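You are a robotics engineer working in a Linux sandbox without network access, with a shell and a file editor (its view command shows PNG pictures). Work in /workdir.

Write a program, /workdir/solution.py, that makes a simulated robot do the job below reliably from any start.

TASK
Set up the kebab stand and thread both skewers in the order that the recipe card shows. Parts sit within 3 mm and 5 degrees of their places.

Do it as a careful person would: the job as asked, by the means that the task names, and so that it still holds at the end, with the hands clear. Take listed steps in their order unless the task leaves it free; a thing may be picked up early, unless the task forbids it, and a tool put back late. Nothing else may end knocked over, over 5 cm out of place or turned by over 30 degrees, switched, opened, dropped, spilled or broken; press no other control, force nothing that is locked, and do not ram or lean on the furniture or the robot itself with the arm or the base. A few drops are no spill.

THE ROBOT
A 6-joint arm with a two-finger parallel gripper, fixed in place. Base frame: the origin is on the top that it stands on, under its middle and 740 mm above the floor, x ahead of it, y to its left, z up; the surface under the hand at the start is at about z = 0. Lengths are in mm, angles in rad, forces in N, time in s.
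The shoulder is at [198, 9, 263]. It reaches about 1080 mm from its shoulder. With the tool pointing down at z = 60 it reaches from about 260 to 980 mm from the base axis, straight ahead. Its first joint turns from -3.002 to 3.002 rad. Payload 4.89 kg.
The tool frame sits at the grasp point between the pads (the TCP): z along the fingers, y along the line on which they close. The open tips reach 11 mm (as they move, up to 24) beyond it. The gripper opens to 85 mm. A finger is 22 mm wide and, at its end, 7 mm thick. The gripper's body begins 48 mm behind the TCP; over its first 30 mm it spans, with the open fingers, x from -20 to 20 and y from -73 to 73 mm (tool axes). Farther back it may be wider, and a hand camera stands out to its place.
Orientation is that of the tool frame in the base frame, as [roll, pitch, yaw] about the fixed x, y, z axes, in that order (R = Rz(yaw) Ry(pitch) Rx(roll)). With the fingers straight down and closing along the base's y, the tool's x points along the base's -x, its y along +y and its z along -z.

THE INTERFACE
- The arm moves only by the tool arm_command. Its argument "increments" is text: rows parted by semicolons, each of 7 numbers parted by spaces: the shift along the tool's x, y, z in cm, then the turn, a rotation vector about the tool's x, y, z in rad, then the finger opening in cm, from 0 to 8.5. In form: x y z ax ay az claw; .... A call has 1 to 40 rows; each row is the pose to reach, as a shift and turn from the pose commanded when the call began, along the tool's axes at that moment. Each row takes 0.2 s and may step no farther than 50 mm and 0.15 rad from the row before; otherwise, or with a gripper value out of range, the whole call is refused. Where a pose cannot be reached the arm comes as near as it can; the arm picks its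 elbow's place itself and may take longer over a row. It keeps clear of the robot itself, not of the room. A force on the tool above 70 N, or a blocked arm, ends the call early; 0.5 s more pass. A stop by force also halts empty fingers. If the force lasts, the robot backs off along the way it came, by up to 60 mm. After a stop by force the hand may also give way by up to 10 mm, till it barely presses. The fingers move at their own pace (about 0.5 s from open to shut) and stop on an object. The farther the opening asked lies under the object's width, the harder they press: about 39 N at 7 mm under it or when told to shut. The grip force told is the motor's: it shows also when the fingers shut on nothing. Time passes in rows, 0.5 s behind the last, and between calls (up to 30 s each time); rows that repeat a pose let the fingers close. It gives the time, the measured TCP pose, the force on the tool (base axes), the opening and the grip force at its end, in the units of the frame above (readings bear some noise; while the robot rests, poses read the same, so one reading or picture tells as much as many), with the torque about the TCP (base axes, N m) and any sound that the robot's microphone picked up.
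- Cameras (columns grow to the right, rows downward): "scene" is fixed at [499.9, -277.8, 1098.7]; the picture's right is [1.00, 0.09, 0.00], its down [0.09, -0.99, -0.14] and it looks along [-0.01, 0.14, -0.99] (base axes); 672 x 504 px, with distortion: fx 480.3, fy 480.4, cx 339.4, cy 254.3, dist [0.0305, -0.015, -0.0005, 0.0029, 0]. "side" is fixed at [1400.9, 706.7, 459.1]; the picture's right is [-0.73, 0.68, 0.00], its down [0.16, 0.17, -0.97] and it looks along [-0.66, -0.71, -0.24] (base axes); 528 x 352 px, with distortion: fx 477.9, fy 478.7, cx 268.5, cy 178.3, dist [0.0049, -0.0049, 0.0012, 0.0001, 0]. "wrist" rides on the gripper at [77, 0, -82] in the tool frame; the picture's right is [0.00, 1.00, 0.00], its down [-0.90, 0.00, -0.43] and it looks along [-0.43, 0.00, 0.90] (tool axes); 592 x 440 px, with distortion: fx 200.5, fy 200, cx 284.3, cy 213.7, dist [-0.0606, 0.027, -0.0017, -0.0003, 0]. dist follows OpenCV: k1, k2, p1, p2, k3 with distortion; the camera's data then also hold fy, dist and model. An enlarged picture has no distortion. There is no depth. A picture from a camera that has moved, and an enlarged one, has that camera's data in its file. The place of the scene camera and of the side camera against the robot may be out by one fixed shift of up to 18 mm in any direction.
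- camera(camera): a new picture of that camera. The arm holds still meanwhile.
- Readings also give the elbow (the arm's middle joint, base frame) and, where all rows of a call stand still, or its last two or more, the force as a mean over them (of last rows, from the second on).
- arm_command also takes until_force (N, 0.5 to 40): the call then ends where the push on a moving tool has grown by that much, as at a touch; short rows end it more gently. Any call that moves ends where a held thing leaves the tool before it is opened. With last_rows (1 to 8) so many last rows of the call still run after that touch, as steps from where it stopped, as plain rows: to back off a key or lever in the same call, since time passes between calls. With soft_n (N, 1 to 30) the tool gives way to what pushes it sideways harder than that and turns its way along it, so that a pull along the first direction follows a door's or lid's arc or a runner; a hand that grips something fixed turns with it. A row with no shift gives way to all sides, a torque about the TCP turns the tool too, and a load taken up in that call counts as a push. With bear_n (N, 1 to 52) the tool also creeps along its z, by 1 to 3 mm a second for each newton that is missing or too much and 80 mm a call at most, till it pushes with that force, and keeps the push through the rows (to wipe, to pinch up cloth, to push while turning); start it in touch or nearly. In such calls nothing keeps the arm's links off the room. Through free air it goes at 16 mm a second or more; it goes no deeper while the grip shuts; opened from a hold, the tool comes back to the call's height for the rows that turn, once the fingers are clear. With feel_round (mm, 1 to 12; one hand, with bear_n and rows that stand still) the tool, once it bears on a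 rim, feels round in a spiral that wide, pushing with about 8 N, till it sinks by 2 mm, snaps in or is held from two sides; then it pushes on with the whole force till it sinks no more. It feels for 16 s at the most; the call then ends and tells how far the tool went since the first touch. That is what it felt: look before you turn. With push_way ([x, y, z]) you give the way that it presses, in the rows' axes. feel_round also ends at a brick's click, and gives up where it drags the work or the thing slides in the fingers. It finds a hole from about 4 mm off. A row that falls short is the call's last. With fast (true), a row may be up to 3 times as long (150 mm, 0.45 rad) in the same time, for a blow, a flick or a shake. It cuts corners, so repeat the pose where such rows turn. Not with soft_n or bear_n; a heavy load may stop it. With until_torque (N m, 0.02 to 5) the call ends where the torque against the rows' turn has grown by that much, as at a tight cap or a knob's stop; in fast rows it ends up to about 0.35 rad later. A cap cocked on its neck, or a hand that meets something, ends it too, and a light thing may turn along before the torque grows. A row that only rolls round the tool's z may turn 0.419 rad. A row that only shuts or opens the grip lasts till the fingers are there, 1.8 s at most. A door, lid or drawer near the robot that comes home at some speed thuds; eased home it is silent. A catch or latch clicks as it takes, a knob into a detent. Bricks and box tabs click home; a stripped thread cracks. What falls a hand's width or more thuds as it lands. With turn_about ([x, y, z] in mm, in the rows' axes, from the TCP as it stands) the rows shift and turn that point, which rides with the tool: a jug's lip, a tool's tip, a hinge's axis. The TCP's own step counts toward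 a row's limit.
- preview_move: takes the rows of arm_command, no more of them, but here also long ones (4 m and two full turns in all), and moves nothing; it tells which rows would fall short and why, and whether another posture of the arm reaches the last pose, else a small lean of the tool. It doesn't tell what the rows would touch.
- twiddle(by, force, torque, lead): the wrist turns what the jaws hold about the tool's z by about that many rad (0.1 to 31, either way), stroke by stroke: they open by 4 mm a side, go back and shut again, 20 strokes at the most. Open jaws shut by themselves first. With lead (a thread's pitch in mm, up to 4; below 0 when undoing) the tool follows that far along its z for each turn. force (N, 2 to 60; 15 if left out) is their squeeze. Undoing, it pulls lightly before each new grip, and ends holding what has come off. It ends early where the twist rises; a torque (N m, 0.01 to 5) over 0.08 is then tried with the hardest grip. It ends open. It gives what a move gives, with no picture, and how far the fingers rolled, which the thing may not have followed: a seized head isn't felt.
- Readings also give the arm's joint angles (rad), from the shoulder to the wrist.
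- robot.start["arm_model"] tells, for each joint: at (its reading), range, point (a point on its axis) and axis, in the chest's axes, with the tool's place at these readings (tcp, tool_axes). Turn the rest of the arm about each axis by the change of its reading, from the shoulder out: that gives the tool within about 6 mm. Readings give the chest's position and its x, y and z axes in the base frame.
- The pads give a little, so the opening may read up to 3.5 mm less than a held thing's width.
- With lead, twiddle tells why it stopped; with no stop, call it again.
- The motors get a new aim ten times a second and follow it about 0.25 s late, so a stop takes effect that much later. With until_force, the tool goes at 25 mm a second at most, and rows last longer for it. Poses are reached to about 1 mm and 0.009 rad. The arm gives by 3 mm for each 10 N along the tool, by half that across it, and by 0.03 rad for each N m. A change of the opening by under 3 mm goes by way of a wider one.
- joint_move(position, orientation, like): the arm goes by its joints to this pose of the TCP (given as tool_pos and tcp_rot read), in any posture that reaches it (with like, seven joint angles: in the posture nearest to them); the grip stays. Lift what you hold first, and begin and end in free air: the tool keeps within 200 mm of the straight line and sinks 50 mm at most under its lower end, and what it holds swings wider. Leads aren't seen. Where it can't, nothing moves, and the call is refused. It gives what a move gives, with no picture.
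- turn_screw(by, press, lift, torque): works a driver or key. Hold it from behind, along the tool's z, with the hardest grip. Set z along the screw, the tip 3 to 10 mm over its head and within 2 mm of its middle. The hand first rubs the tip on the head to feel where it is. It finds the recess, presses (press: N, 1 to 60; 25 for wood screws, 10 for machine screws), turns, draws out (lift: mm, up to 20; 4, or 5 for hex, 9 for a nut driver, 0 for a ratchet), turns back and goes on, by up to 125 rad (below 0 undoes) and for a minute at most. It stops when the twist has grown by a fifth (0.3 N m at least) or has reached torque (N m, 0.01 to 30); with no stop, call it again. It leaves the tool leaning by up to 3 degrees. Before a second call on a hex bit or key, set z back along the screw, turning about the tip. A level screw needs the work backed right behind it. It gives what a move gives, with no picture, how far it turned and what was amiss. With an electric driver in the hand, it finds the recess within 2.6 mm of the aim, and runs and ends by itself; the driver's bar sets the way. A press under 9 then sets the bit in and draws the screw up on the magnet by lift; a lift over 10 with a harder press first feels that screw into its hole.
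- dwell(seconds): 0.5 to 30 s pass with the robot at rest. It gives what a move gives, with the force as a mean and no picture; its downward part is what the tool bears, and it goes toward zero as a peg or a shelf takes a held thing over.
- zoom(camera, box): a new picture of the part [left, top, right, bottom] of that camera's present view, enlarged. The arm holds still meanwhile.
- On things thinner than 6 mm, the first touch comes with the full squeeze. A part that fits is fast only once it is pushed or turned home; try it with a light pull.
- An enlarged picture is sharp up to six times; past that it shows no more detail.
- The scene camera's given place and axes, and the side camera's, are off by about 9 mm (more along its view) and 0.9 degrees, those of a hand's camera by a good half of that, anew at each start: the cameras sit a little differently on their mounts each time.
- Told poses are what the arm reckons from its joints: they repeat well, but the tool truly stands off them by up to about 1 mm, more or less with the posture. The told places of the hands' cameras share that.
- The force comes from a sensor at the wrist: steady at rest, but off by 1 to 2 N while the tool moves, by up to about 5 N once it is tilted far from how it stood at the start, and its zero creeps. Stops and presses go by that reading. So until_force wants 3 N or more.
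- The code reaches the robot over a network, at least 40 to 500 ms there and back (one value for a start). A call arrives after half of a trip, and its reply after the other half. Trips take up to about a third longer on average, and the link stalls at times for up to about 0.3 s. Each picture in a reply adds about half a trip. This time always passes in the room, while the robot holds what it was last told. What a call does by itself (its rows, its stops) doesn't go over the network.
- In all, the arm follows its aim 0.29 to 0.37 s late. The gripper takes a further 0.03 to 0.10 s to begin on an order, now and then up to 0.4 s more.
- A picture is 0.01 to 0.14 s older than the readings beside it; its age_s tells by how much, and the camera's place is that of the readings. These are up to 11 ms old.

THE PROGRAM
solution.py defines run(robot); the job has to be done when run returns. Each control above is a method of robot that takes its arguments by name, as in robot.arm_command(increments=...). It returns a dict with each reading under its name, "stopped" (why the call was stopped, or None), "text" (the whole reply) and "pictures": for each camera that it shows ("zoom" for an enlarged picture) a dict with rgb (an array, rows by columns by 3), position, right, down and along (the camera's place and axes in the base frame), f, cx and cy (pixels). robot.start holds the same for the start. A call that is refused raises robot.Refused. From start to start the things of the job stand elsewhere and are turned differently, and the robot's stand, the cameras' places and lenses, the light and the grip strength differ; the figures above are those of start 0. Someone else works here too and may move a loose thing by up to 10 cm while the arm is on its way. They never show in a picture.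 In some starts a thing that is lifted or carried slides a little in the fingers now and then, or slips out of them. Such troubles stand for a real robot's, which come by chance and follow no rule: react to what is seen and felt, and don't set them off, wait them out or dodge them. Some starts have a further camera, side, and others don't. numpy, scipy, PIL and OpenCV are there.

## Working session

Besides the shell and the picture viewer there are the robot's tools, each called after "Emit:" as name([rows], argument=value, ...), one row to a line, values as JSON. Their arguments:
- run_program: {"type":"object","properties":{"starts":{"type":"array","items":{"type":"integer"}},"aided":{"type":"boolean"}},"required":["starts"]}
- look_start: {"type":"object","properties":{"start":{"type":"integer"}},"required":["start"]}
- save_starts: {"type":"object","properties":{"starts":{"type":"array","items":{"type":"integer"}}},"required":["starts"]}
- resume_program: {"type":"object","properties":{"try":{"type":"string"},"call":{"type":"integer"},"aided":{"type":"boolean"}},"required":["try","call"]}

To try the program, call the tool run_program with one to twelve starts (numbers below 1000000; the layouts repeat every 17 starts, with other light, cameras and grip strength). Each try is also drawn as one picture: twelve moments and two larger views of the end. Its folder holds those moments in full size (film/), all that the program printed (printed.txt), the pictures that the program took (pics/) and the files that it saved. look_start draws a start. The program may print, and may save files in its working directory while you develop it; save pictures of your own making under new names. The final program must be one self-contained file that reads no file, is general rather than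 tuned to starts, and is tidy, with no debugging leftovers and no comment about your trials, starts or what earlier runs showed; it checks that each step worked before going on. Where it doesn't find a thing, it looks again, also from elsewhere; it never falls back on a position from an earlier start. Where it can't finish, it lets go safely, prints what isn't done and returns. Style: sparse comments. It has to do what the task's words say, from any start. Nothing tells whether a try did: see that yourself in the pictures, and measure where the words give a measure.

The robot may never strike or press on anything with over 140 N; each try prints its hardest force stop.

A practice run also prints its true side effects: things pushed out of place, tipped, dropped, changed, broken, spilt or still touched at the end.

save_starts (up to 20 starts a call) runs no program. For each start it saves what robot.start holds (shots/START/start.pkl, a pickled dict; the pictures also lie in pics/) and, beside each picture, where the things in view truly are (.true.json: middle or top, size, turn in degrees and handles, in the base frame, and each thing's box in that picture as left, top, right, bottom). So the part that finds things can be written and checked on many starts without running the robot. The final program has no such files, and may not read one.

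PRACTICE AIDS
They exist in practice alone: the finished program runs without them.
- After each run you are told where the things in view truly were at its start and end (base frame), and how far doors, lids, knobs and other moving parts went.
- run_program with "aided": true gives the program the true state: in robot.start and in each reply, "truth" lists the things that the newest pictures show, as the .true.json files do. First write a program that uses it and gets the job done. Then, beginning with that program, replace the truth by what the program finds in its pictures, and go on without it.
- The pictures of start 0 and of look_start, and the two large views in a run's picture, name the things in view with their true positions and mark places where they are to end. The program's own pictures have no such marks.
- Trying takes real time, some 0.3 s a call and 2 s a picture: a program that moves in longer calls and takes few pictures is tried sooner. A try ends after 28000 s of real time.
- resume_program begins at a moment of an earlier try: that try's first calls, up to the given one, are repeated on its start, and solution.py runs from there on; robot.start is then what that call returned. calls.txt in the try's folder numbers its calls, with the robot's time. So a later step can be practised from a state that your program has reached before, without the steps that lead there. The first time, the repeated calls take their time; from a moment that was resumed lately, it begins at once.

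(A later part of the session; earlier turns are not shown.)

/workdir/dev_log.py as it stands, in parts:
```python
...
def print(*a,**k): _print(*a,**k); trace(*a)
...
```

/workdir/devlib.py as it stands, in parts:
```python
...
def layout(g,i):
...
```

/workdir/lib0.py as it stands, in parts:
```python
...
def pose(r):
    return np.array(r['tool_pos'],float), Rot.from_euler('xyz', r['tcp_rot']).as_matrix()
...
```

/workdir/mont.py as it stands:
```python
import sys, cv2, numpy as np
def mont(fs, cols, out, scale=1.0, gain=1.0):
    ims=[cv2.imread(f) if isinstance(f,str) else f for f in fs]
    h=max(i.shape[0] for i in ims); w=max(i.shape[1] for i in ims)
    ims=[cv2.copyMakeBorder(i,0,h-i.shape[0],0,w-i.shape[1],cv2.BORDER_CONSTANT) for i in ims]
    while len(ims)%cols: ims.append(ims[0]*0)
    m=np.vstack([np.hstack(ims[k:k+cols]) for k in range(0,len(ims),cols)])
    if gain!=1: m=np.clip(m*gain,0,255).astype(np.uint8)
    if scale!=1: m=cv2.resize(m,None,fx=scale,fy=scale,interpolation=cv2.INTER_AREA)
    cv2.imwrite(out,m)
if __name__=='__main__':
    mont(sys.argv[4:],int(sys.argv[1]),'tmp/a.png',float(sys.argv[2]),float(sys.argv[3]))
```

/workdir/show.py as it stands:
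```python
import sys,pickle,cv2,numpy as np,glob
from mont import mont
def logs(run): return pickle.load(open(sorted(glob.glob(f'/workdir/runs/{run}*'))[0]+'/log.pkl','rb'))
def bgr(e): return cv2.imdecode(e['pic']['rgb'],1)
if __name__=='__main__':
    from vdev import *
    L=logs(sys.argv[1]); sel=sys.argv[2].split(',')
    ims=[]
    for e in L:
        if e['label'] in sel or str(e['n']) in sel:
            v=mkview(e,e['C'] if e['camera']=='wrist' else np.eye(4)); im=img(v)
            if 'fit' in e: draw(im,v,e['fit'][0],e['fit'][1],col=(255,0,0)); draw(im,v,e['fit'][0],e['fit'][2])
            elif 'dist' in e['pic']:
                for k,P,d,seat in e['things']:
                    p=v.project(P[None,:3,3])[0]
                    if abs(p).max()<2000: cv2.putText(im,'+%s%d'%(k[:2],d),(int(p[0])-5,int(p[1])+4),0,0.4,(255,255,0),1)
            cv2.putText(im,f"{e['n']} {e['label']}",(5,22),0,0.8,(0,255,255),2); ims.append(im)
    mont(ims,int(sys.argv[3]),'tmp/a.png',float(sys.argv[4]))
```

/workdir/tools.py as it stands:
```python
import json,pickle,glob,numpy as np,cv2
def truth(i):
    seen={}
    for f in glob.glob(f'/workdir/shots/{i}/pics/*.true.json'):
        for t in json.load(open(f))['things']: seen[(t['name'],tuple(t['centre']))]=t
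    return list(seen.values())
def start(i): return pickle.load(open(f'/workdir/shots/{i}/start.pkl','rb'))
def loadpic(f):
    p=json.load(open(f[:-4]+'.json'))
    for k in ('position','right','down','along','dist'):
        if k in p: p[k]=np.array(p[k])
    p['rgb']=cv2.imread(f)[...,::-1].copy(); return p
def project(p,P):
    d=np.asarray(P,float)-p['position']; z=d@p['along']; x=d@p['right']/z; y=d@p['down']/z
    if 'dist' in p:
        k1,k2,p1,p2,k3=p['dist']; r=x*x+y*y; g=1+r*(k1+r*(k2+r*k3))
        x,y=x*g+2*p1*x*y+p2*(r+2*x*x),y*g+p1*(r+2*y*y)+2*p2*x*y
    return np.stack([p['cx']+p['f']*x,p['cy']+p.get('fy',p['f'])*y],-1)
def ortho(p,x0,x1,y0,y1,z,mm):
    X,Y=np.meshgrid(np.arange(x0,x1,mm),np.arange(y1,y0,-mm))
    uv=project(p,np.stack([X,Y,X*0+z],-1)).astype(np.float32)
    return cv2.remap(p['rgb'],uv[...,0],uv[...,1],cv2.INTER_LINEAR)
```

```bash
cd /workdir; cat src/f_fit.py; cat devlib.py vdev.py
```

```text
# ---------------------------------------------------------------- measuring by edges

def block(x, y, low, high, radius):
    ball = radius * unit(grid(*[(-1, -0.4, 0.4, 1)] * 3))
    corners = grid((radius - x, x - radius), (radius - y, y - radius), (low + radius, high - radius))
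    return (corners[:, None] + ball).reshape(-1, 3)


def rod(start, end, samples):
    return Outline(np.vstack([ring(*start), ring(*end)]), samples)


def food_outline(profile, bore, face):
    top = profile[-1][1]
    parts = [Outline(np.vstack([ring(r, side * z) for r, z in profile for side in (1, -1)]), 60)]
    parts += [Outline(ring(bore, side * top), 24, side, True) for side in (1, -1)]
    return parts + [Outline(ring(face, side * top), 48, side) for side in (1, -1) if face]


# The hull of some points. It may be the rim of a dark hole, and may show only while the thing's upper or
# lower face is turned at least so far toward the camera.
Outline = collections.namedtuple('Outline', 'points samples face hole least', defaults=(0, False, 0.2))
THROUGH = np.cos(14 * DEG)
OUTLINES = {
    'stand': [Outline(block(100.2, 50.2, 0, STAND_TOP, 4), 150)] + [Outline(ring(4.2, SOCKET_TOP, x=x), 16, 1, True) for x in SOCKETS],
    'trough': [Outline(block(90, 29, 0, 17, 0.5), 80)] + [Outline(ring(11, 3.5, x=x), 40) for x in SOCKETS]
              + [Outline(grid((wall - 90, 90 - wall), (wall - 29, 29 - wall), (17,)), 60) for wall in (0, 3)],
    'holder': [Outline(block(75, 25, 0, HOLDER_TOP, 4), 100)],
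    'board': [Outline(block(140, 85, 0, BOARD_TOP, 3), 100)],
    'card': [Outline(apply(CARD_FACE, grid((-210, 210), (0, 297), (0,))), 150)],
    'skewer': [rod((13, 0), (13, DISC), 48), rod((2.5, 5), (2.5, TIP - 12), 48), rod((2.4, TIP - 12), (0.3, TIP), 12),
               rod((3.3, -FOOT), (3.3, 0), 24)._replace(face=-1, least=-0.6)],
    'potato': food_outline([(19.7, 0), (19, 4), (16.7, 8), (12.6, 11.5), (8, 13.5), (4, 14)], 3.9, 0),
    'shallot': food_outline([(17.6, 0), (17, 4), (15.5, 8), (12.2, 12)], 4.15, 12.2),
    'zucchini': food_outline([(20, 0), (20, 8), (19, 10)], 4.15, 18.7),
    'tomato': food_outline([(15.75, 0), (15, 4), (12.8, 8), (8.8, 11.6), (4.5, 13.3)], 3.6, 0),
}


def outline(view, kind, pose, others):
    """The points of a thing's outlines that the view shows, their normals in the picture, and which ring a hole."""
    eye = apply(np.linalg.inv(pose), [view.pose[:3, 3]])[0]
    points, normals, holes = [], [], []
    for cloud, count, face, hole, least in OUTLINES[kind]:
        facing = face * unit(eye - cloud.mean(0))[2]
        if face and facing < least:
            continue
        pixels = view.project(apply(pose, cloud))
        loop = cv2.convexHull(pixels.astype(np.float32), returnPoints=False)[:, 0]
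        loop = np.r_[loop, loop[0]]
        sides = np.diff(pixels[loop], axis=0)
        way = np.r_[0, np.linalg.norm(sides, axis=1).cumsum()]
        stops = (np.arange(count) + 0.5) * way[-1] / count
        points.append(np.column_stack([np.interp(stops, way, values) for values in cloud[loop].T]))
        normals.append(unit(sides[np.searchsorted(way, stops) - 1][:, ::-1] * [1, -1]))
        holes += [hole and (facing < THROUGH or kind not in FOODS)] * count
    shown = view.shows(apply(pose, np.vstack(points)), others)
    return np.vstack(points)[shown], np.vstack(normals)[shown], np.array(holes)[shown]


def edges(view, pixels, normals, holes, reach):
    """The strongest edges along each normal: their offsets in pixels, and strengths from 0 to 1."""
    steps = np.arange(-int(reach) - 3, int(reach) + 4)
    along = pixels[:, None] + steps[:, None] * normals[:, None]
    across = np.array([-2, 0, 2])[:, None, None, None] * (normals[:, None, ::-1] * [1, -1])
    change = ndimage.gaussian_filter1d(sample(view.colour, along + across).mean(0), 0.9, axis=1, order=1)
    size = np.linalg.norm(change * [1, 2.5, 2.5], axis=2) * ((change @ [1, 0.7, 0] > 0) | ~holes[:, None])
    before, here, after = size[:, 1:-3], size[:, 2:-2], size[:, 3:-1]
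    offsets = steps[2:-2] + 0.5 * np.clip((after - before) / np.maximum(2 * here - before - after, 1e-6), -1, 1)
    peaks = here * ((here >= before) & (here > after))
    best = np.argsort(-peaks, axis=1)[:, :6]
    peaks = np.take_along_axis(peaks, best, 1) ** 2
    return np.take_along_axis(offsets, best, 1), peaks / (peaks + 0.04 ** 2) * (peaks / (peaks[:, :1] + 1e-9)) ** 0.15


def slopes(view, pose, points, normals):
    """How far each point moves along its normal with a step of the thing, and of the camera."""
    relative = np.linalg.inv(view.pose) @ pose
    local = apply(relative, points)
    push = np.column_stack([normals, -(normals * local[:, :2]).sum(1) / local[:, 2]]) * view.f / local[:, 2:]
    own = push @ relative[:3, :3]
    return np.hstack([own, np.cross(points, own)]), -np.hstack([push, np.cross(local, push)])


class Fit:
    """Lays a thing's outlines on the edges in a view, or in a list of views.

    The doubt tells how far the pose may be off, along and about the axes of the pivot. The score is the
    share of the outlines that lies on edges.
    """

    def __init__(self, view, kind, pose, doubt, others=(), pivot=None):
        views = view if isinstance(view, list) else [view]
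        self.view, self.pose, self.score, self.count = views[0], pose, 0.0, 0
        pivot = pose if pivot is None else pivot
        local, doubt, gone = np.linalg.inv(pivot) @ pose, np.array(doubt, float), np.zeros(6)
        guesses = np.random.default_rng(0).normal(size=(400, 6)) * (np.arange(400) > 0)[:, None]
        grain = max(0.6, 0.2 * self.view.f / np.linalg.norm(pose[:3, 3] - self.view.pose[:3, 3]))
        for spread in (1.0, 0.3, 0.1, 0.03):
            points, normals, holes = zip(*[outline(view, kind, self.pose, others) for view in views])
            if min(map(len, points)) < 16:
                self.score = 0.0
                return
            pixels = [view.project(apply(self.pose, p)) for view, p in zip(views, points)]
            slope = np.vstack([slopes(view, pivot, apply(local, p), n)[0] for view, p, n in zip(views, points, normals)]) * doubt
            reach = min(2.5 * spread * np.linalg.norm(slope, axis=1).mean(), 70) + 4 * grain
            offsets, strengths = np.hstack([edges(*seen, reach) for seen in zip(views, pixels, normals, holes)])
            points, normals, pixels = map(np.vstack, (points, normals, pixels))

            def nearness(steps, slack):
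                return strengths * np.exp(-0.5 * ((offsets - (steps @ slope.T)[..., None]) / slack) ** 2)

            tries = spread * guesses[:len(guesses) if spread > 0.2 else 1]
            step = tries[np.argmax(nearness(tries, reach / 7).max(2).mean(1) - 0.01 * ((tries + gone) ** 2).sum(1))]
            for slack in np.geomspace(max(reach / 7, 1.5 * grain), max(reach / 20, 1.5 * grain), 8):
                shares = nearness(step, slack)
                shares /= shares.sum(1, keepdims=True) + 0.15
                weighted = slope.T * 0.15 / grain ** 2
                step = np.linalg.solve(weighted * shares.sum(1) @ slope + np.eye(6),
                                       weighted @ (shares * offsets).sum(1) - gone)
            gone += step
            pivot = pivot @ nudge(step * doubt)
            self.pose = pivot @ local
            self.score, self.count = nearness(step, 2 * grain).max(1).mean(), len(points)
            self.points, self.normals, self.weights = points, normals, shares.sum(1)
            self.pixels = pixels + normals * ((shares * offsets).sum(1) / (self.weights + 1e-9))[:, None]

    @property
    def evidence(self):
        return (self.score - 0.2) * self.count


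def fit_about(view, kind, pose, doubt, others, pivot):
    """The best of several fits that begin a little apart."""
    moves = [pivot @ nudge(step) @ np.linalg.inv(pivot) for step in np.vstack([np.diag(doubt), -np.diag(doubt)])
             if np.abs(step * [1, 1, 1, 60, 60, 60]).max() > 1]
    fits = [Fit(view, kind, move @ pose, doubt, others, move @ pivot) for move in [np.eye(4), *moves]]
    return max(fits, key=lambda fit: fit.score + 0.03 * (fit is fits[0]))


def fit_askew(view, pose, across, others):
    """The best fit of a trough that rests on something with one side or one end."""
    middle = apply(pose, [8.5 * UP])[0]
    sight = (view.pose[:3, 3] - middle) / (view.pose[2, 3] - middle[2])
    pivots = [shift(*middle + sight * (height - middle[2]) - pose[:3, 3] * [1, 1, 0]) @ levelled(pose) @ turn(roll * DEG)
              for roll in range(-45, 46, 15) for height in (15, 27, 39)]
    fits = [Fit(view, 'trough', pivot @ shift(z=-8.5), (across, across, 6, 0.12, 0.07, across / 100), others, pivot)
            for pivot in pivots]
    return max(fits, key=lambda fit: fit.score)


def hollow(view, kind, poses):
    """How well the near mouth of a piece's bore shows, for each pose: it is dark unless seen right through."""
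    facing = (unit(view.pose[:3, 3] - poses[:, :3, 3]) * poses[:, :3, 2]).sum(1)
    poses = np.where(facing[:, None, None] > 0, poses, poses @ turn(np.pi))
    rings = np.vstack([ring(r, FOODS[kind][1] / 2 - 0.5, 12) for r in (1.5, 2.8, 5.5, 6.5)])
    inner, outer = sample(view.colour, view.project(apply(poses, rings))).reshape(-1, 2, 2, 12, 3).mean(2).swapaxes(0, 1)
    darker, other_hue = (outer - inner) @ [1, 0.7, 0], np.linalg.norm((outer - inner)[..., 1:], axis=2) - 0.1
    contrast = np.where(np.abs(facing)[:, None] > THROUGH, np.maximum(darker, other_hue), darker)
    return np.tanh(contrast / 0.2).mean(1) * np.clip(5 * np.abs(facing) - 1.5, 0, 1)


def fit_piece(view, kind, pose, doubt, others, pivot):
    """Fits a piece of food: near the given pose, unless another way of lying fits clearly better."""
    first = Fit(view, kind, pose, doubt, others, pivot)
    moved = shift(*(first.pose - pose)[:3, 3])

    def tilted(tilts, step):
        return np.array([moved @ pose @ turn(z=side) @ turn(tilt * DEG) for tilt in tilts
                         for side in np.arange(0, 2 * np.pi, step * DEG / np.sin(tilt * DEG))])

    fine = tilted(range(2, 91, 4), 4)
    starts = [fine[hollow(view, kind, fine).argmax()], *tilted((25, 50, 70, 85), 28)]
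    fits = [first] + [Fit(view, kind, start, (2, min(doubt[1], 2), 4, 0.1, 0.1, 0.1), others, moved @ pivot)
                      for start in starts]
    merits = [fit.evidence + 18 * (fit is first) for fit in fits] + 25 * hollow(view, kind, np.array([fit.pose for fit in fits]))
    return fits[merits.argmax()]


def hand_eye(groups):
    """The correction of the camera's mount that suits all fits, the thing's pose, and the worst miss in pixels.

    The fits of a group share a posture of the arm, and with it the arm's own small error.
    """
    doubt = np.array([(6, 6, 12, 0.012, 0.012, 0.012), (30, 30, 0.5, 0.001, 0.001, 0.3)]
                     + [(0.7, 0.7, 0.7, 0.0015, 0.0015, 0.0015)] * len(groups))
    gone, start = np.zeros(doubt.shape), levelled(groups[-1][0].pose)
    for slack in (20, 5, 2, 1, 1, 1):
        correction, common, *errors = map(nudge, gone * doubt)
        normal, pull, worst = np.eye(gone.size), -gone.ravel(), 0.0
        for k, group in enumerate(groups):
            pose = start @ common @ errors[k]
            for fit in group:
                fit.view.pose = fit.view.told @ correction
                miss = ((fit.pixels - fit.view.project(apply(pose, fit.points))) * fit.normals).sum(1)
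                slope = np.zeros((len(miss), *doubt.shape))
                slope[:, 1], slope[:, 0] = slopes(fit.view, pose, fit.points, fit.normals)
                slope[:, 2 + k] = slope[:, 1]
                slope = (slope * doubt).reshape(len(miss), -1)
                weighted = slope.T * 0.2 * fit.weights / (1 + (miss / slack) ** 2)
                normal, pull = normal + weighted @ slope, pull + weighted @ miss
                worst = max(worst, np.average(np.abs(miss), weights=fit.weights))
        gone = gone + np.linalg.solve(normal, pull).reshape(gone.shape)
    return correction, pose, worst
import numpy as np, glob
from tools import *
KIND={'iron kebab stand':'stand','drip trough':'trough','steel skewer':'skewer','baby potato':'potato','shallot chunk':'shallot','zucchini round':'zucchini','cherry tomato':'tomato','skewer holder':'holder','kebab recipe card':'card','white prep board':'board'}
def load(*mods):
    g={}
    for f in sorted(glob.glob('/workdir/src/*.py')):
        if f.split('/')[-1][0] in mods: exec(compile(open(f).read(),f,'exec'),g)
    return g
def true_pose(g,t):
    k=KIND[t['name']]; c=np.array(t['centre'],float); shift,turn=g['shift'],g['turn']; yaw=np.radians(t['yaw'])
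    if k in('stand','trough'): return k,shift(c[0],c[1],t['foot_top_z'][0])@turn(z=yaw)
    if k=='holder': return k,shift(c[0],c[1],0)@turn(z=yaw+np.pi/2)
    if k=='board': return k,shift(c[0],c[1],0)@turn(z=yaw+(np.pi/2 if t['size'][0]<t['size'][1] else 0))
    if k=='card': return k,shift(c[0],c[1],0)@turn(z=yaw)@shift(0,-96.5,0)
    if k=='skewer': return k,shift(c[0],c[1],c[2]-50.5)
    return k,shift(*c)
def layout(g,i):
    out=[]
    for j in range(i%17,200,17):
        for t in truth(j):
            k,P=true_pose(g,t)
            if not any(o.kind==k and np.linalg.norm(o.place-P[:3,3])<8 for o in out): 
                out.append(g['Thing'](k,P)); out[-1].tilt=t['tilt']
    if not any(o.kind=='holder' for o in out):
        a,b=[o.place for o in out if o.kind=='skewer']; d=b-a
        out.append(g['Thing']('holder',g['shift'](*((a+b)/2)[:2],0)@g['turn'](z=np.arctan2(d[1],d[0]))))
    if i%17==10:
        out.append(g['Thing']('card',g['shift'](-102,-566,0)@g['turn'](z=np.radians(135.8)))); out.append(g['Thing']('board',g['shift'](255,-662,0)@g['turn'](z=np.radians(47))))
    return out
import numpy as np, cv2, pickle, glob, time
from devlib import load, true_pose, KIND
from show import logs, bgr
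from mont import mont
np.set_printoptions(precision=2,suppress=True,linewidth=200)
g=load(*'abcdefghi'); globals().update(g)
RUNS=['012_start22','013_start17','013_start20','013_start21','013_start25','013_start26','013_start28']
def mkview(e,C=np.eye(4)):
    p=dict(e['pic']); p['rgb']=bgr(e)[...,::-1]
    parts=g['hand_solids'](e['pose'],e['width']) if 'hand_solids' in g else []
    v=g['View'](p,C,parts); v.e=e; return v
def truths(e,kind): return [(true_pose(g,t)[1],t) for t in e['truth'] if KIND[t['name']]==kind]
def img(v,gamma=0.7):
    G=v.colour[...,0]; im=np.exp(np.dstack([G+v.colour[...,2],G,G+v.colour[...,1]]))-6
    return np.ascontiguousarray((255*np.clip(im/255,0,1)**gamma).astype(np.uint8))
def draw(im,v,parts,pose,others=(),col=(0,255,0)):
    P,N,_=g['outline'](v,parts,pose,others)
    for p in v.project(g['apply'](pose,P)): cv2.circle(im,(int(round(p[0]*16)),int(round(p[1]*16))),14,col,-1,cv2.LINE_AA,4)
    return im
def calib(L,verbose=False):
    fits=[]
    for e in L:
        if e['label']=='calib':
            v=mkview(e); P=truths(e,'stand')[0][0]
            fits.append(g['Fit'](v,'stand',P,(8,8,6,.015,.015,.03)))
    S,C,_=g['hand_eye'](fits)
    if verbose:
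        print('score',np.array([f.score for f in fits]),'stand err',g['step_between'](P,S)*[1,1,1,57,57,57],'C',g['step_between'](np.eye(4),C)*[1,1,1,57,57,57])
        for f in fits:
            miss=((f.pixels-f.view.project(g['apply'](S,f.points)))*f.normals).sum(1); k=f.weights>.5; sock=f.points[:,2]>30
            print('    rms %.2f mean plate %.2f sock %.2f'%(np.sqrt((miss[k]**2).mean()),miss[k&~sock].mean(),miss[k&sock].mean()),end='')
        print()
    return S,C,fits
class Stub:
    class Refused(Exception): pass
def state(run,n=None):
    from tools import start
    import glob
    L=logs(run); e=L[-1] if n is None else [e for e in L if e['n']<=n][-1]
    i=int(sorted(glob.glob(f'/workdir/runs/{run}*'))[0].split('start')[1]); rob=Stub()
    try: rob.start=start(i)
    except Exception: rob.start=start(i%17)
    job=g['Job'](rob); arm=job.arm; arm.pose,arm.q,arm.width=e['pose'],e['q'],e['width']; arm.opening=arm.width
    for k,P,d,seat in e['things']:
        t=g['Thing'](k,P,d); t.seat=seat; arm.things.append(t)
    job.eyes.correction=e['C']; job.eyes.tables=e['tables']
    if e['load']:
        arm.hold=e['hold']; arm.load=min([t for t in arm.things if t.kind==e['load']],key=lambda t:np.linalg.norm(t.place-(arm.pose@arm.hold)[:3,3]))
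    return job,e
if __name__=='__main__':
    for r in RUNS:
        t=time.time(); print(r); S,C,fits=calib(logs(r),True)
```

Emit:
look_start(start=10)

```text
clock: 0.0
tool_pos: [721.1, -106.2, 155.5]
tcp_rot: [3.141, 0.002, 3.141]
contact_force: [0.0, 0.0, 0.0]
torque: [0.0, 0.0, 0.0]
gripper_width: 85.2
grip_force: 0.1
joint angles: [-0.361, 0.578, 0.0, 1.593, 2.173, 1.571, -0.361]
elbow: [280.0, -75.1, 619.1]
chest position: [-0.0, -0.1, 263.1]
chest axes: [[1.0, 0.0, 0.0], [0.0, 1.0, 0.0], [0.0, 0.0, 1.0]]
pictures: runs/037_start10/pics/000_scene.png, runs/037_start10/pics/000_wrist.png, runs/037_start10/pics/000_side.png
```

```bash
cd /workdir; python mont.py 2 1.3 1 runs/037_start10/pics/000_scene.png runs/037_start10/pics/000_side.png; python - <<'E'
from vdev import *
from devlib import layout
for t in layout(g,10): print(t.kind,t.place,np.degrees(np.arctan2(t.pose[1,0],t.pose[0,0])).round())
E
```

```text
stand [ 147. -284.    0.] 140.0
trough [ -82. -353.    0.] 43.0
skewer [-164.  -242.    26.5] 0.0
potato [  34. -616.   14.] 0.0
shallot [  82. -573.   12.] 0.0
zucchini [ 121. -660.   20.] 0.0
tomato [ 231. -818.   14.] 0.0
skewer [-223.  -296.    26.5] 0.0
potato [ 299. -619.   24.] 0.0
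shallot [  45. -504.   12.] 0.0
zucchini [ 334. -566.   20.] 0.0
tomato [  79. -403.   14.] 0.0
holder [-193.5 -269.     0. ] -138.0
card [-102. -566.    0.] 136.0
board [ 255. -662.    0.] 47.0
```

View /workdir/tmp/a.png

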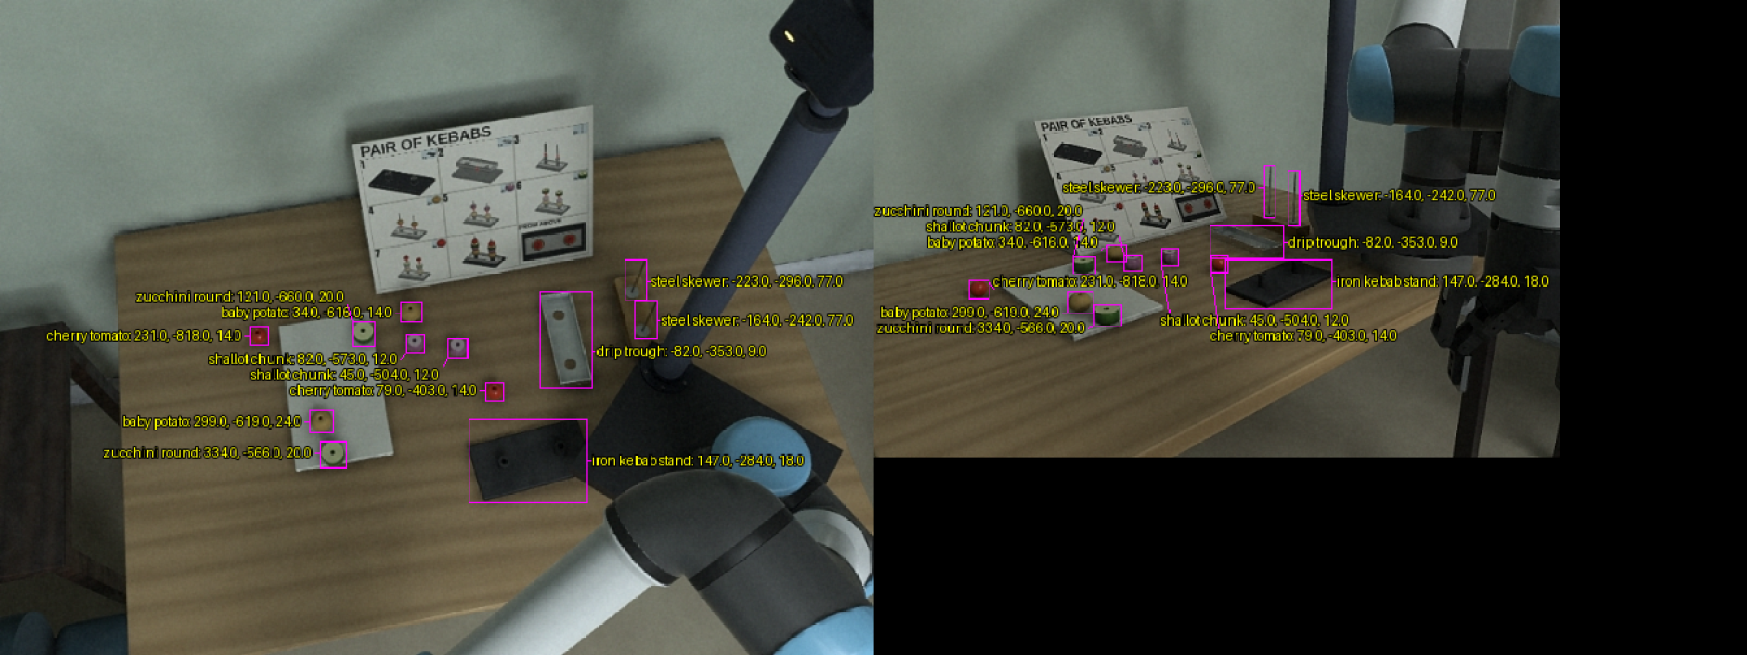

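```bash
cd /workdir; python - <<'E'
from tools import start
import numpy as np
m=start(10)['arm_model']
for k,v in m.items(): print(k,np.round(np.array(v,float),3).tolist())
E
cat tmp/t36.py | head -30; cat tmp/t46.py | head -40; cat src/g_find.py
```

```text
at [-0.361, 0.578, 0.0, 1.593, 2.172, 1.571, -0.361]
range [[-2.967, 2.967], [-1.658, 1.955], [0.0, 0.0], [0.035, 2.862], [-1.152, 4.765], [-2.967, 2.967], [-3.054, 3.054]]
point [[60.0, 0.0, 0.0], [108.7, 129.1, 0.0], [108.7, 129.1, 0.0], [279.8, -75.5, 356.0], [582.4, -189.7, 134.5], [627.2, -70.9, 134.5], [720.9, -106.2, 34.6]]
axis [[0.0, 0.0, 1.0], [0.353, 0.936, 0.0], [0.0, 0.0, 0.0], [0.353, 0.936, 0.0], [-0.353, -0.936, 0.0], [-0.936, 0.353, -0.001], [0.001, -0.0, -1.0]]
slides [0.0, 0.0, 0.0, 0.0, 0.0, 0.0, 0.0]
tcp [721.0, -106.3, -107.4]
tool_axes [[-1.0, 0.0, -0.001], [0.0, 1.0, -0.0], [0.001, -0.0, -1.0]]
import sys; sys.path.insert(0,'/workdir')
from vdev import *
from tools import start
from devlib import layout
rob=Stub(); rob.start=start(10); job=Job(rob); arm=job.arm; arm.things+=layout(g,10)
print([(t.kind,t.place.round(),round(np.degrees(np.arctan2(t.pose[1,0],t.pose[0,0])))) for t in arm.things if t.kind not in FOODS])
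for t in job.eyes.loose('skewer'):
    rows=[]
    for cost,hold in holds('skewer'):
        poses=np.array([t.pose@turn(z=s*DEG) for s in range(0,360,5)])@np.linalg.inv(hold)
        q=arm.kin.joints(np.array([shift(z=z)@poses for z in np.linspace(0,70,5)]))
        own,room=[x.reshape(5,-1).min(0) for x in arm.gauge(19,skip=[t])(q)]
        for side,m in (('near',(q[:72,0]>-2.3)&(q[:72,0]<0)),('far',q[:72,0]<-2.3),('round',q[:72,0]>0)):
            v=np.where(m&(room>3),own,-100); k=v.argmax()
            if v[k]>0: rows.append((side,-v[k],'%s cost %.1f lean %.0f own %.0f room %.0f n %d q %s there %s'%(side,cost,180-lean(poses[k])/DEG,v[k],room[k],(v>0).sum(),q[k],[round(stance(arm,'skewer',job.goal(s),hold,s.rise).cost,1) for s in job.open[1:3]])))
    print(t.place)
    for side in ('near','far','round'):
        for r in sorted(r for r in rows if r[0]==side)[:4]: print('  ',r[2])
import sys; sys.path.insert(0,'/workdir')
from vdev import *
from tools import start
rob=Stub(); rob.start=start(10); arm=Arm(rob,[]); rng=np.random.default_rng(0)
G=[arm.gauge(85),arm.gauge(5,('skewer',holds('skewer')[0][1])),arm.gauge(5,('skewer',[h for c,h in holds('skewer')][12]))]
def score(X,show=False):
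    q=np.vstack([np.linspace(a,b,9) for a,b in zip(X,X[1:])]); own=np.min([g_(q)[0] for g_ in G],0)
    P,(e,end,out,side,link)=arm.kin.forward(q); ahead=((end+100*link-arm.kin.shoulder)*out).sum(1); tip=apply(P,[[0,0,120]])[:,0]
    rad=np.hypot(tip[:,0]-60,tip[:,1]).max()
    if show: print(own.round().astype(int).tolist(),'ahead',ahead.min().round(),'rad',rad.round(),'z',P[:,2,3].max().round(),tip[:,2].min().round())
    return np.minimum(own,32).min()+0.3*np.minimum(own,32).mean()+0.15*min(ahead.min(),130)-0.04*rad+60*min(q[:,2].min(),0.42)-0.01*P[:,2,3].max()
X=np.array([(-1.3,-0.15,0.5,1.4,1.57,0),(-2.85,-0.15,0.5,1.4,1.57,0),(-2.85,0.08,0.33,1.4,1.57,0),(-2.85,0.1,0.9,1.2,1.57,0),(-2.85,0.08,1.7,1.8,1.57,0)],float)
best=score(X); score(X,True)
for it in range(2500):
    Y=X.copy(); i=rng.integers(len(X)); Y[i,:4]+=rng.normal(size=4)*[.02,.03,.06,.15]*(rng.random(4)<.5); Y[:,0]=np.maximum(Y[:,0],-2.87); Y[0,1:]=Y[1,1:]; Y[0,0]=-1.3; Y[-1,2]=1.7
    s=score(Y)
    if s>best: X,best=Y,s
print(X); score(X,True)


# ---------------------------------------------------------------- finding by colour

# Ranges of log green, log red/green and log blue/green, less those of the table.
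COLOURS = {
    'table': ((-1.0, 0.45), (-0.09, 0.06), (-0.07, 0.15)),
    'iron': ((-2.5, -0.25), (-0.28, -0.09), (0.14, 0.42)),
    'trough': ((-0.4, 1.5), (-0.27, -0.11), (0.15, 0.42)),
    'grey': ((-1.5, 1.5), (-0.28, -0.07), (0.11, 0.42)),
    'paper': ((-1.5, 1.2), (-0.23, -0.09), (0.14, 0.36)),
    'white': ((0.1, 1.2), (-0.21, -0.1), (0.17, 0.34)),
    'holder': ((-1.1, 0.4), (-0.02, 0.18), (-0.4, -0.05)),
    'potato': ((-1.0, 0.7), (-0.05, 0.16), (-0.45, -0.08)),
    'shallot': ((-1.6, 1.0), (-0.115, 0.5), (0.22, 0.8)),
    'zucchini': ((-1.8, 1.2), (-0.9, -0.11), (-0.9, 0.12)),
    'tomato': ((-2.2, 0.8), (0.25, 1.6), (-0.5, 0.3)),
}


def sides(x, y, z):
    return ([grid(np.linspace(-0.8 * x, 0.8 * x, 7), (end,), (z,)) for end in (-y, y)]
            + [grid((end,), np.linspace(-0.7 * y, 0.7 * y, 5), (z,)) for end in (-x, x)])


def slab(colour, x, y, z, margin, share=0.9):
    inside = np.vstack(sides(x - margin, y - margin, z) + sides(x / 2, y / 2, z))
    outside = sides(x + 2 * margin, y + 2 * margin, z / 2)
    return ([(colour, inside[end * inside[:, 0] >= 0], share) for end in (1, -1)]
            + [('not ' + colour, side, 0.8) for side in outside] + [('ground', np.vstack(outside), 0.6)])


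def on_card(xs, ys):
    return apply(CARD_FACE, grid(xs, ys, (0,)))


# For each kind: the search's step, the turns to try, and which colour what share of some points should show.
PATTERNS = {
    'board': (12, range(0, 180, 5), slab('white', 140, 85, BOARD_TOP, 12)),
    'card': (16, range(0, 360, 5), [
        *[('paper', on_card(end * np.linspace(20, 195, 6), (16, 35)), 0.9) for end in (1, -1)],
        *[('paper', on_card((end * 150, end * 195), np.linspace(20, 260, 7)), 0.85) for end in (1, -1)],
        *[('ground', grid(end * np.linspace(20, 200, 5), (-20,), (0,)), 0.7) for end in (1, -1)],
        *[('ground', grid((end * 232, end * 250), (-10, 10, 30), (0,)), 0.75) for end in (1, -1)],
        ('print', on_card(np.linspace(-170, 170, 6), np.linspace(40, 200, 4)), 0.7)]),
    'stand': (10, range(0, 180, 6), slab('iron', 100, 50, STAND_TOP, 10)),
    'holder': (4, range(0, 180, 5), [('holder', grid((-62, -15, 0, 15, 62), (-16, 0, 16), (0,)) + HOLDER_TOP * UP, 0.5)]
               + [('grey', ring(7, HOLDER_TOP + DISC, 8, x), 0.85) for x in (-40, 40)]
               + [('not grey', ring(19, HOLDER_TOP, 12, x), 0.8) for x in (-40, 40)]),
    'trough': (7, range(0, 180, 5), slab('trough', 90, 29, 11, 8, 0.85)),
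    'skewer': (3, (0,), [('grey', np.vstack([ring(5, DISC, 6), ring(9, DISC, 10)]), 0.8), ('holder', ring(19, 0, 16), 0.65)]),
    **{kind: (4, (0,), [(kind, np.vstack([ring(0.17 * size[0], 3, 6), ring(0.36 * size[0], 3, 12)]), 0.85),
                        ('not ' + kind, ring(0.5 * size[0] + 11, 0, 16), 0.85), ('ground', ring(45, -12, 16), 0.55)])
       for kind, size in FOODS.items()},
}
LEVEL = {'skewer': HOLDER_TOP, **{kind: size[1] / 2 for kind, size in FOODS.items()}}


def table_colour(view, middle):
    points = middle + grid(np.arange(-350, 350, 10), np.arange(-350, 350, 10), (0,))
    colours = sample(view.colour, view.project(points[view.shows(points)]))
    colours = colours[colours[:, 1] - colours[:, 2] > np.percentile(colours[:, 1] - colours[:, 2], 60)]
    colour = np.median(colours, 0)
    for spread in (0.1, 0.05):
        colour = np.median(colours[np.linalg.norm(colours[:, 1:] - colour[1:], axis=1) < spread], 0)
    return colour


def likeness(colour, name):
    low, high = np.array(COLOURS[name]).T
    return np.clip(0.5 + (np.minimum(colour - low, high - colour) / [0.2, 0.05, 0.05]).min(-1), 0, 1)


def has_colour(view, table, kind, pose):
    """The share of a thing's middle that shows its colour."""
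    across = along_axis(pose[:3, 3], view.pose[:3, 3] - pose[:3, 3])
    points = apply(across, np.vstack([ring(r, 0, 16) for r in (6, 9, 12)]))
    return likeness(sample(view.colour, view.project(points)) - table, kind).mean()


class Search:
    """Looks for the things' patterns of colour in one view, taken at half its size."""

    def __init__(self, view, table):
        self.view, self.eye = view, view.pose[:3, 3]
        pixels = np.dstack(np.meshgrid(*[np.arange(1, n, 2) for n in view.size]))
        self.colour = sample(view.colour, pixels) - table
        self.rays = unit(np.dstack([(pixels - view.centre) / view.f, np.ones(pixels.shape[:2])])) @ view.pose[:3, :3].T
        self.far = (self.eye + 2000 * self.rays).reshape(-1, 3)
        self.open = view.shows(self.far).reshape(pixels.shape[:2])
        self.covers = {}

    def account_for(self, thing):
        """Keeps a large thing that is known from being taken for another."""
        covered = thing.solids()[0].hides(self.far, self.eye).reshape(self.open.shape)
        self.covers[thing.kind] = ndimage.binary_dilation(covered, iterations=2)

    def layer(self, name):
        if name.startswith('not '):
            return 1 - self.layer(name[4:])
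        if name == 'ground':
            return np.max([likeness(self.colour, 'table'), *self.covers.values()], 0)
        if name == 'print':
            return np.minimum((ndimage.grey_closing(self.colour[..., 0], 9) - ndimage.minimum_filter(self.colour[..., 0], 9)) / 0.4, 1)
        layer = likeness(self.colour, name)
        for kind in {'card', {'trough': 'board', 'paper': 'board', 'potato': 'holder'}.get(name)} & set(self.covers):
            layer[self.covers[kind]] = 0
        return layer

    def find(self, kind, reach):
        """Places that match, the best first: (score, pose)."""
        step, turns, groups = PATTERNS[kind]
        level = LEVEL.get(kind, 0.0)
        layers = {name: cv2.merge([np.pad(layer * self.open, 1).astype(np.float32) for layer in (self.layer(name), 1.0)])
                  for name in {group[0] for group in groups}}
        rays = self.rays[(layers[groups[0][0]][1:-1, 1:-1, 0] > 0.6) & (self.rays[..., 2] < -0.4)]
        far = (level + groups[0][1][:, 2].min() - self.eye[2]) / rays[:, 2]
        places = np.unique(np.round((self.eye[:2] + far[:, None] * rays[:, :2])[far < reach] / step), axis=0) * step
        places = np.column_stack([places, np.full(len(places), level)])
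        scores = np.ones((len(turns), len(places)))
        for score, angle in zip(scores, turns):
            if kind == 'card':
                score *= unit(self.eye - places) @ (turn(z=angle * DEG) @ CARD_FACE)[:3, 2] > 0.15
            for name, points, share in sorted(groups, key=lambda group: len(group[1])):
                alive = score > 0.2
                pixels = self.view.project(places[alive, None] + apply(turn(z=angle * DEG), points))
                shown, known = sample(layers[name], pixels / 2 + 0.5).mean(1).T
                lack = np.maximum(share * known - shown, 0) / 0.3
                score[alive] *= np.exp(-lack * (1 + lack) / 2) * (0.7 + 0.27 * known + 0.03 * shown)
        found, best = [], scores.max(0, initial=0)
        while best.max(initial=0) > 0.2 and len(found) < 4:
            k = best.argmax()
            near = np.linalg.norm(places - places[k], axis=1)
            top = (near < 3 * step) & (best > 0.98 * best[k])
            found.append((best[k], shift(*places[top].mean(0)) @ turn(z=turns[scores[:, k].argmax()] * DEG)))
            best[near < 7 * step] = 0
        return found
```

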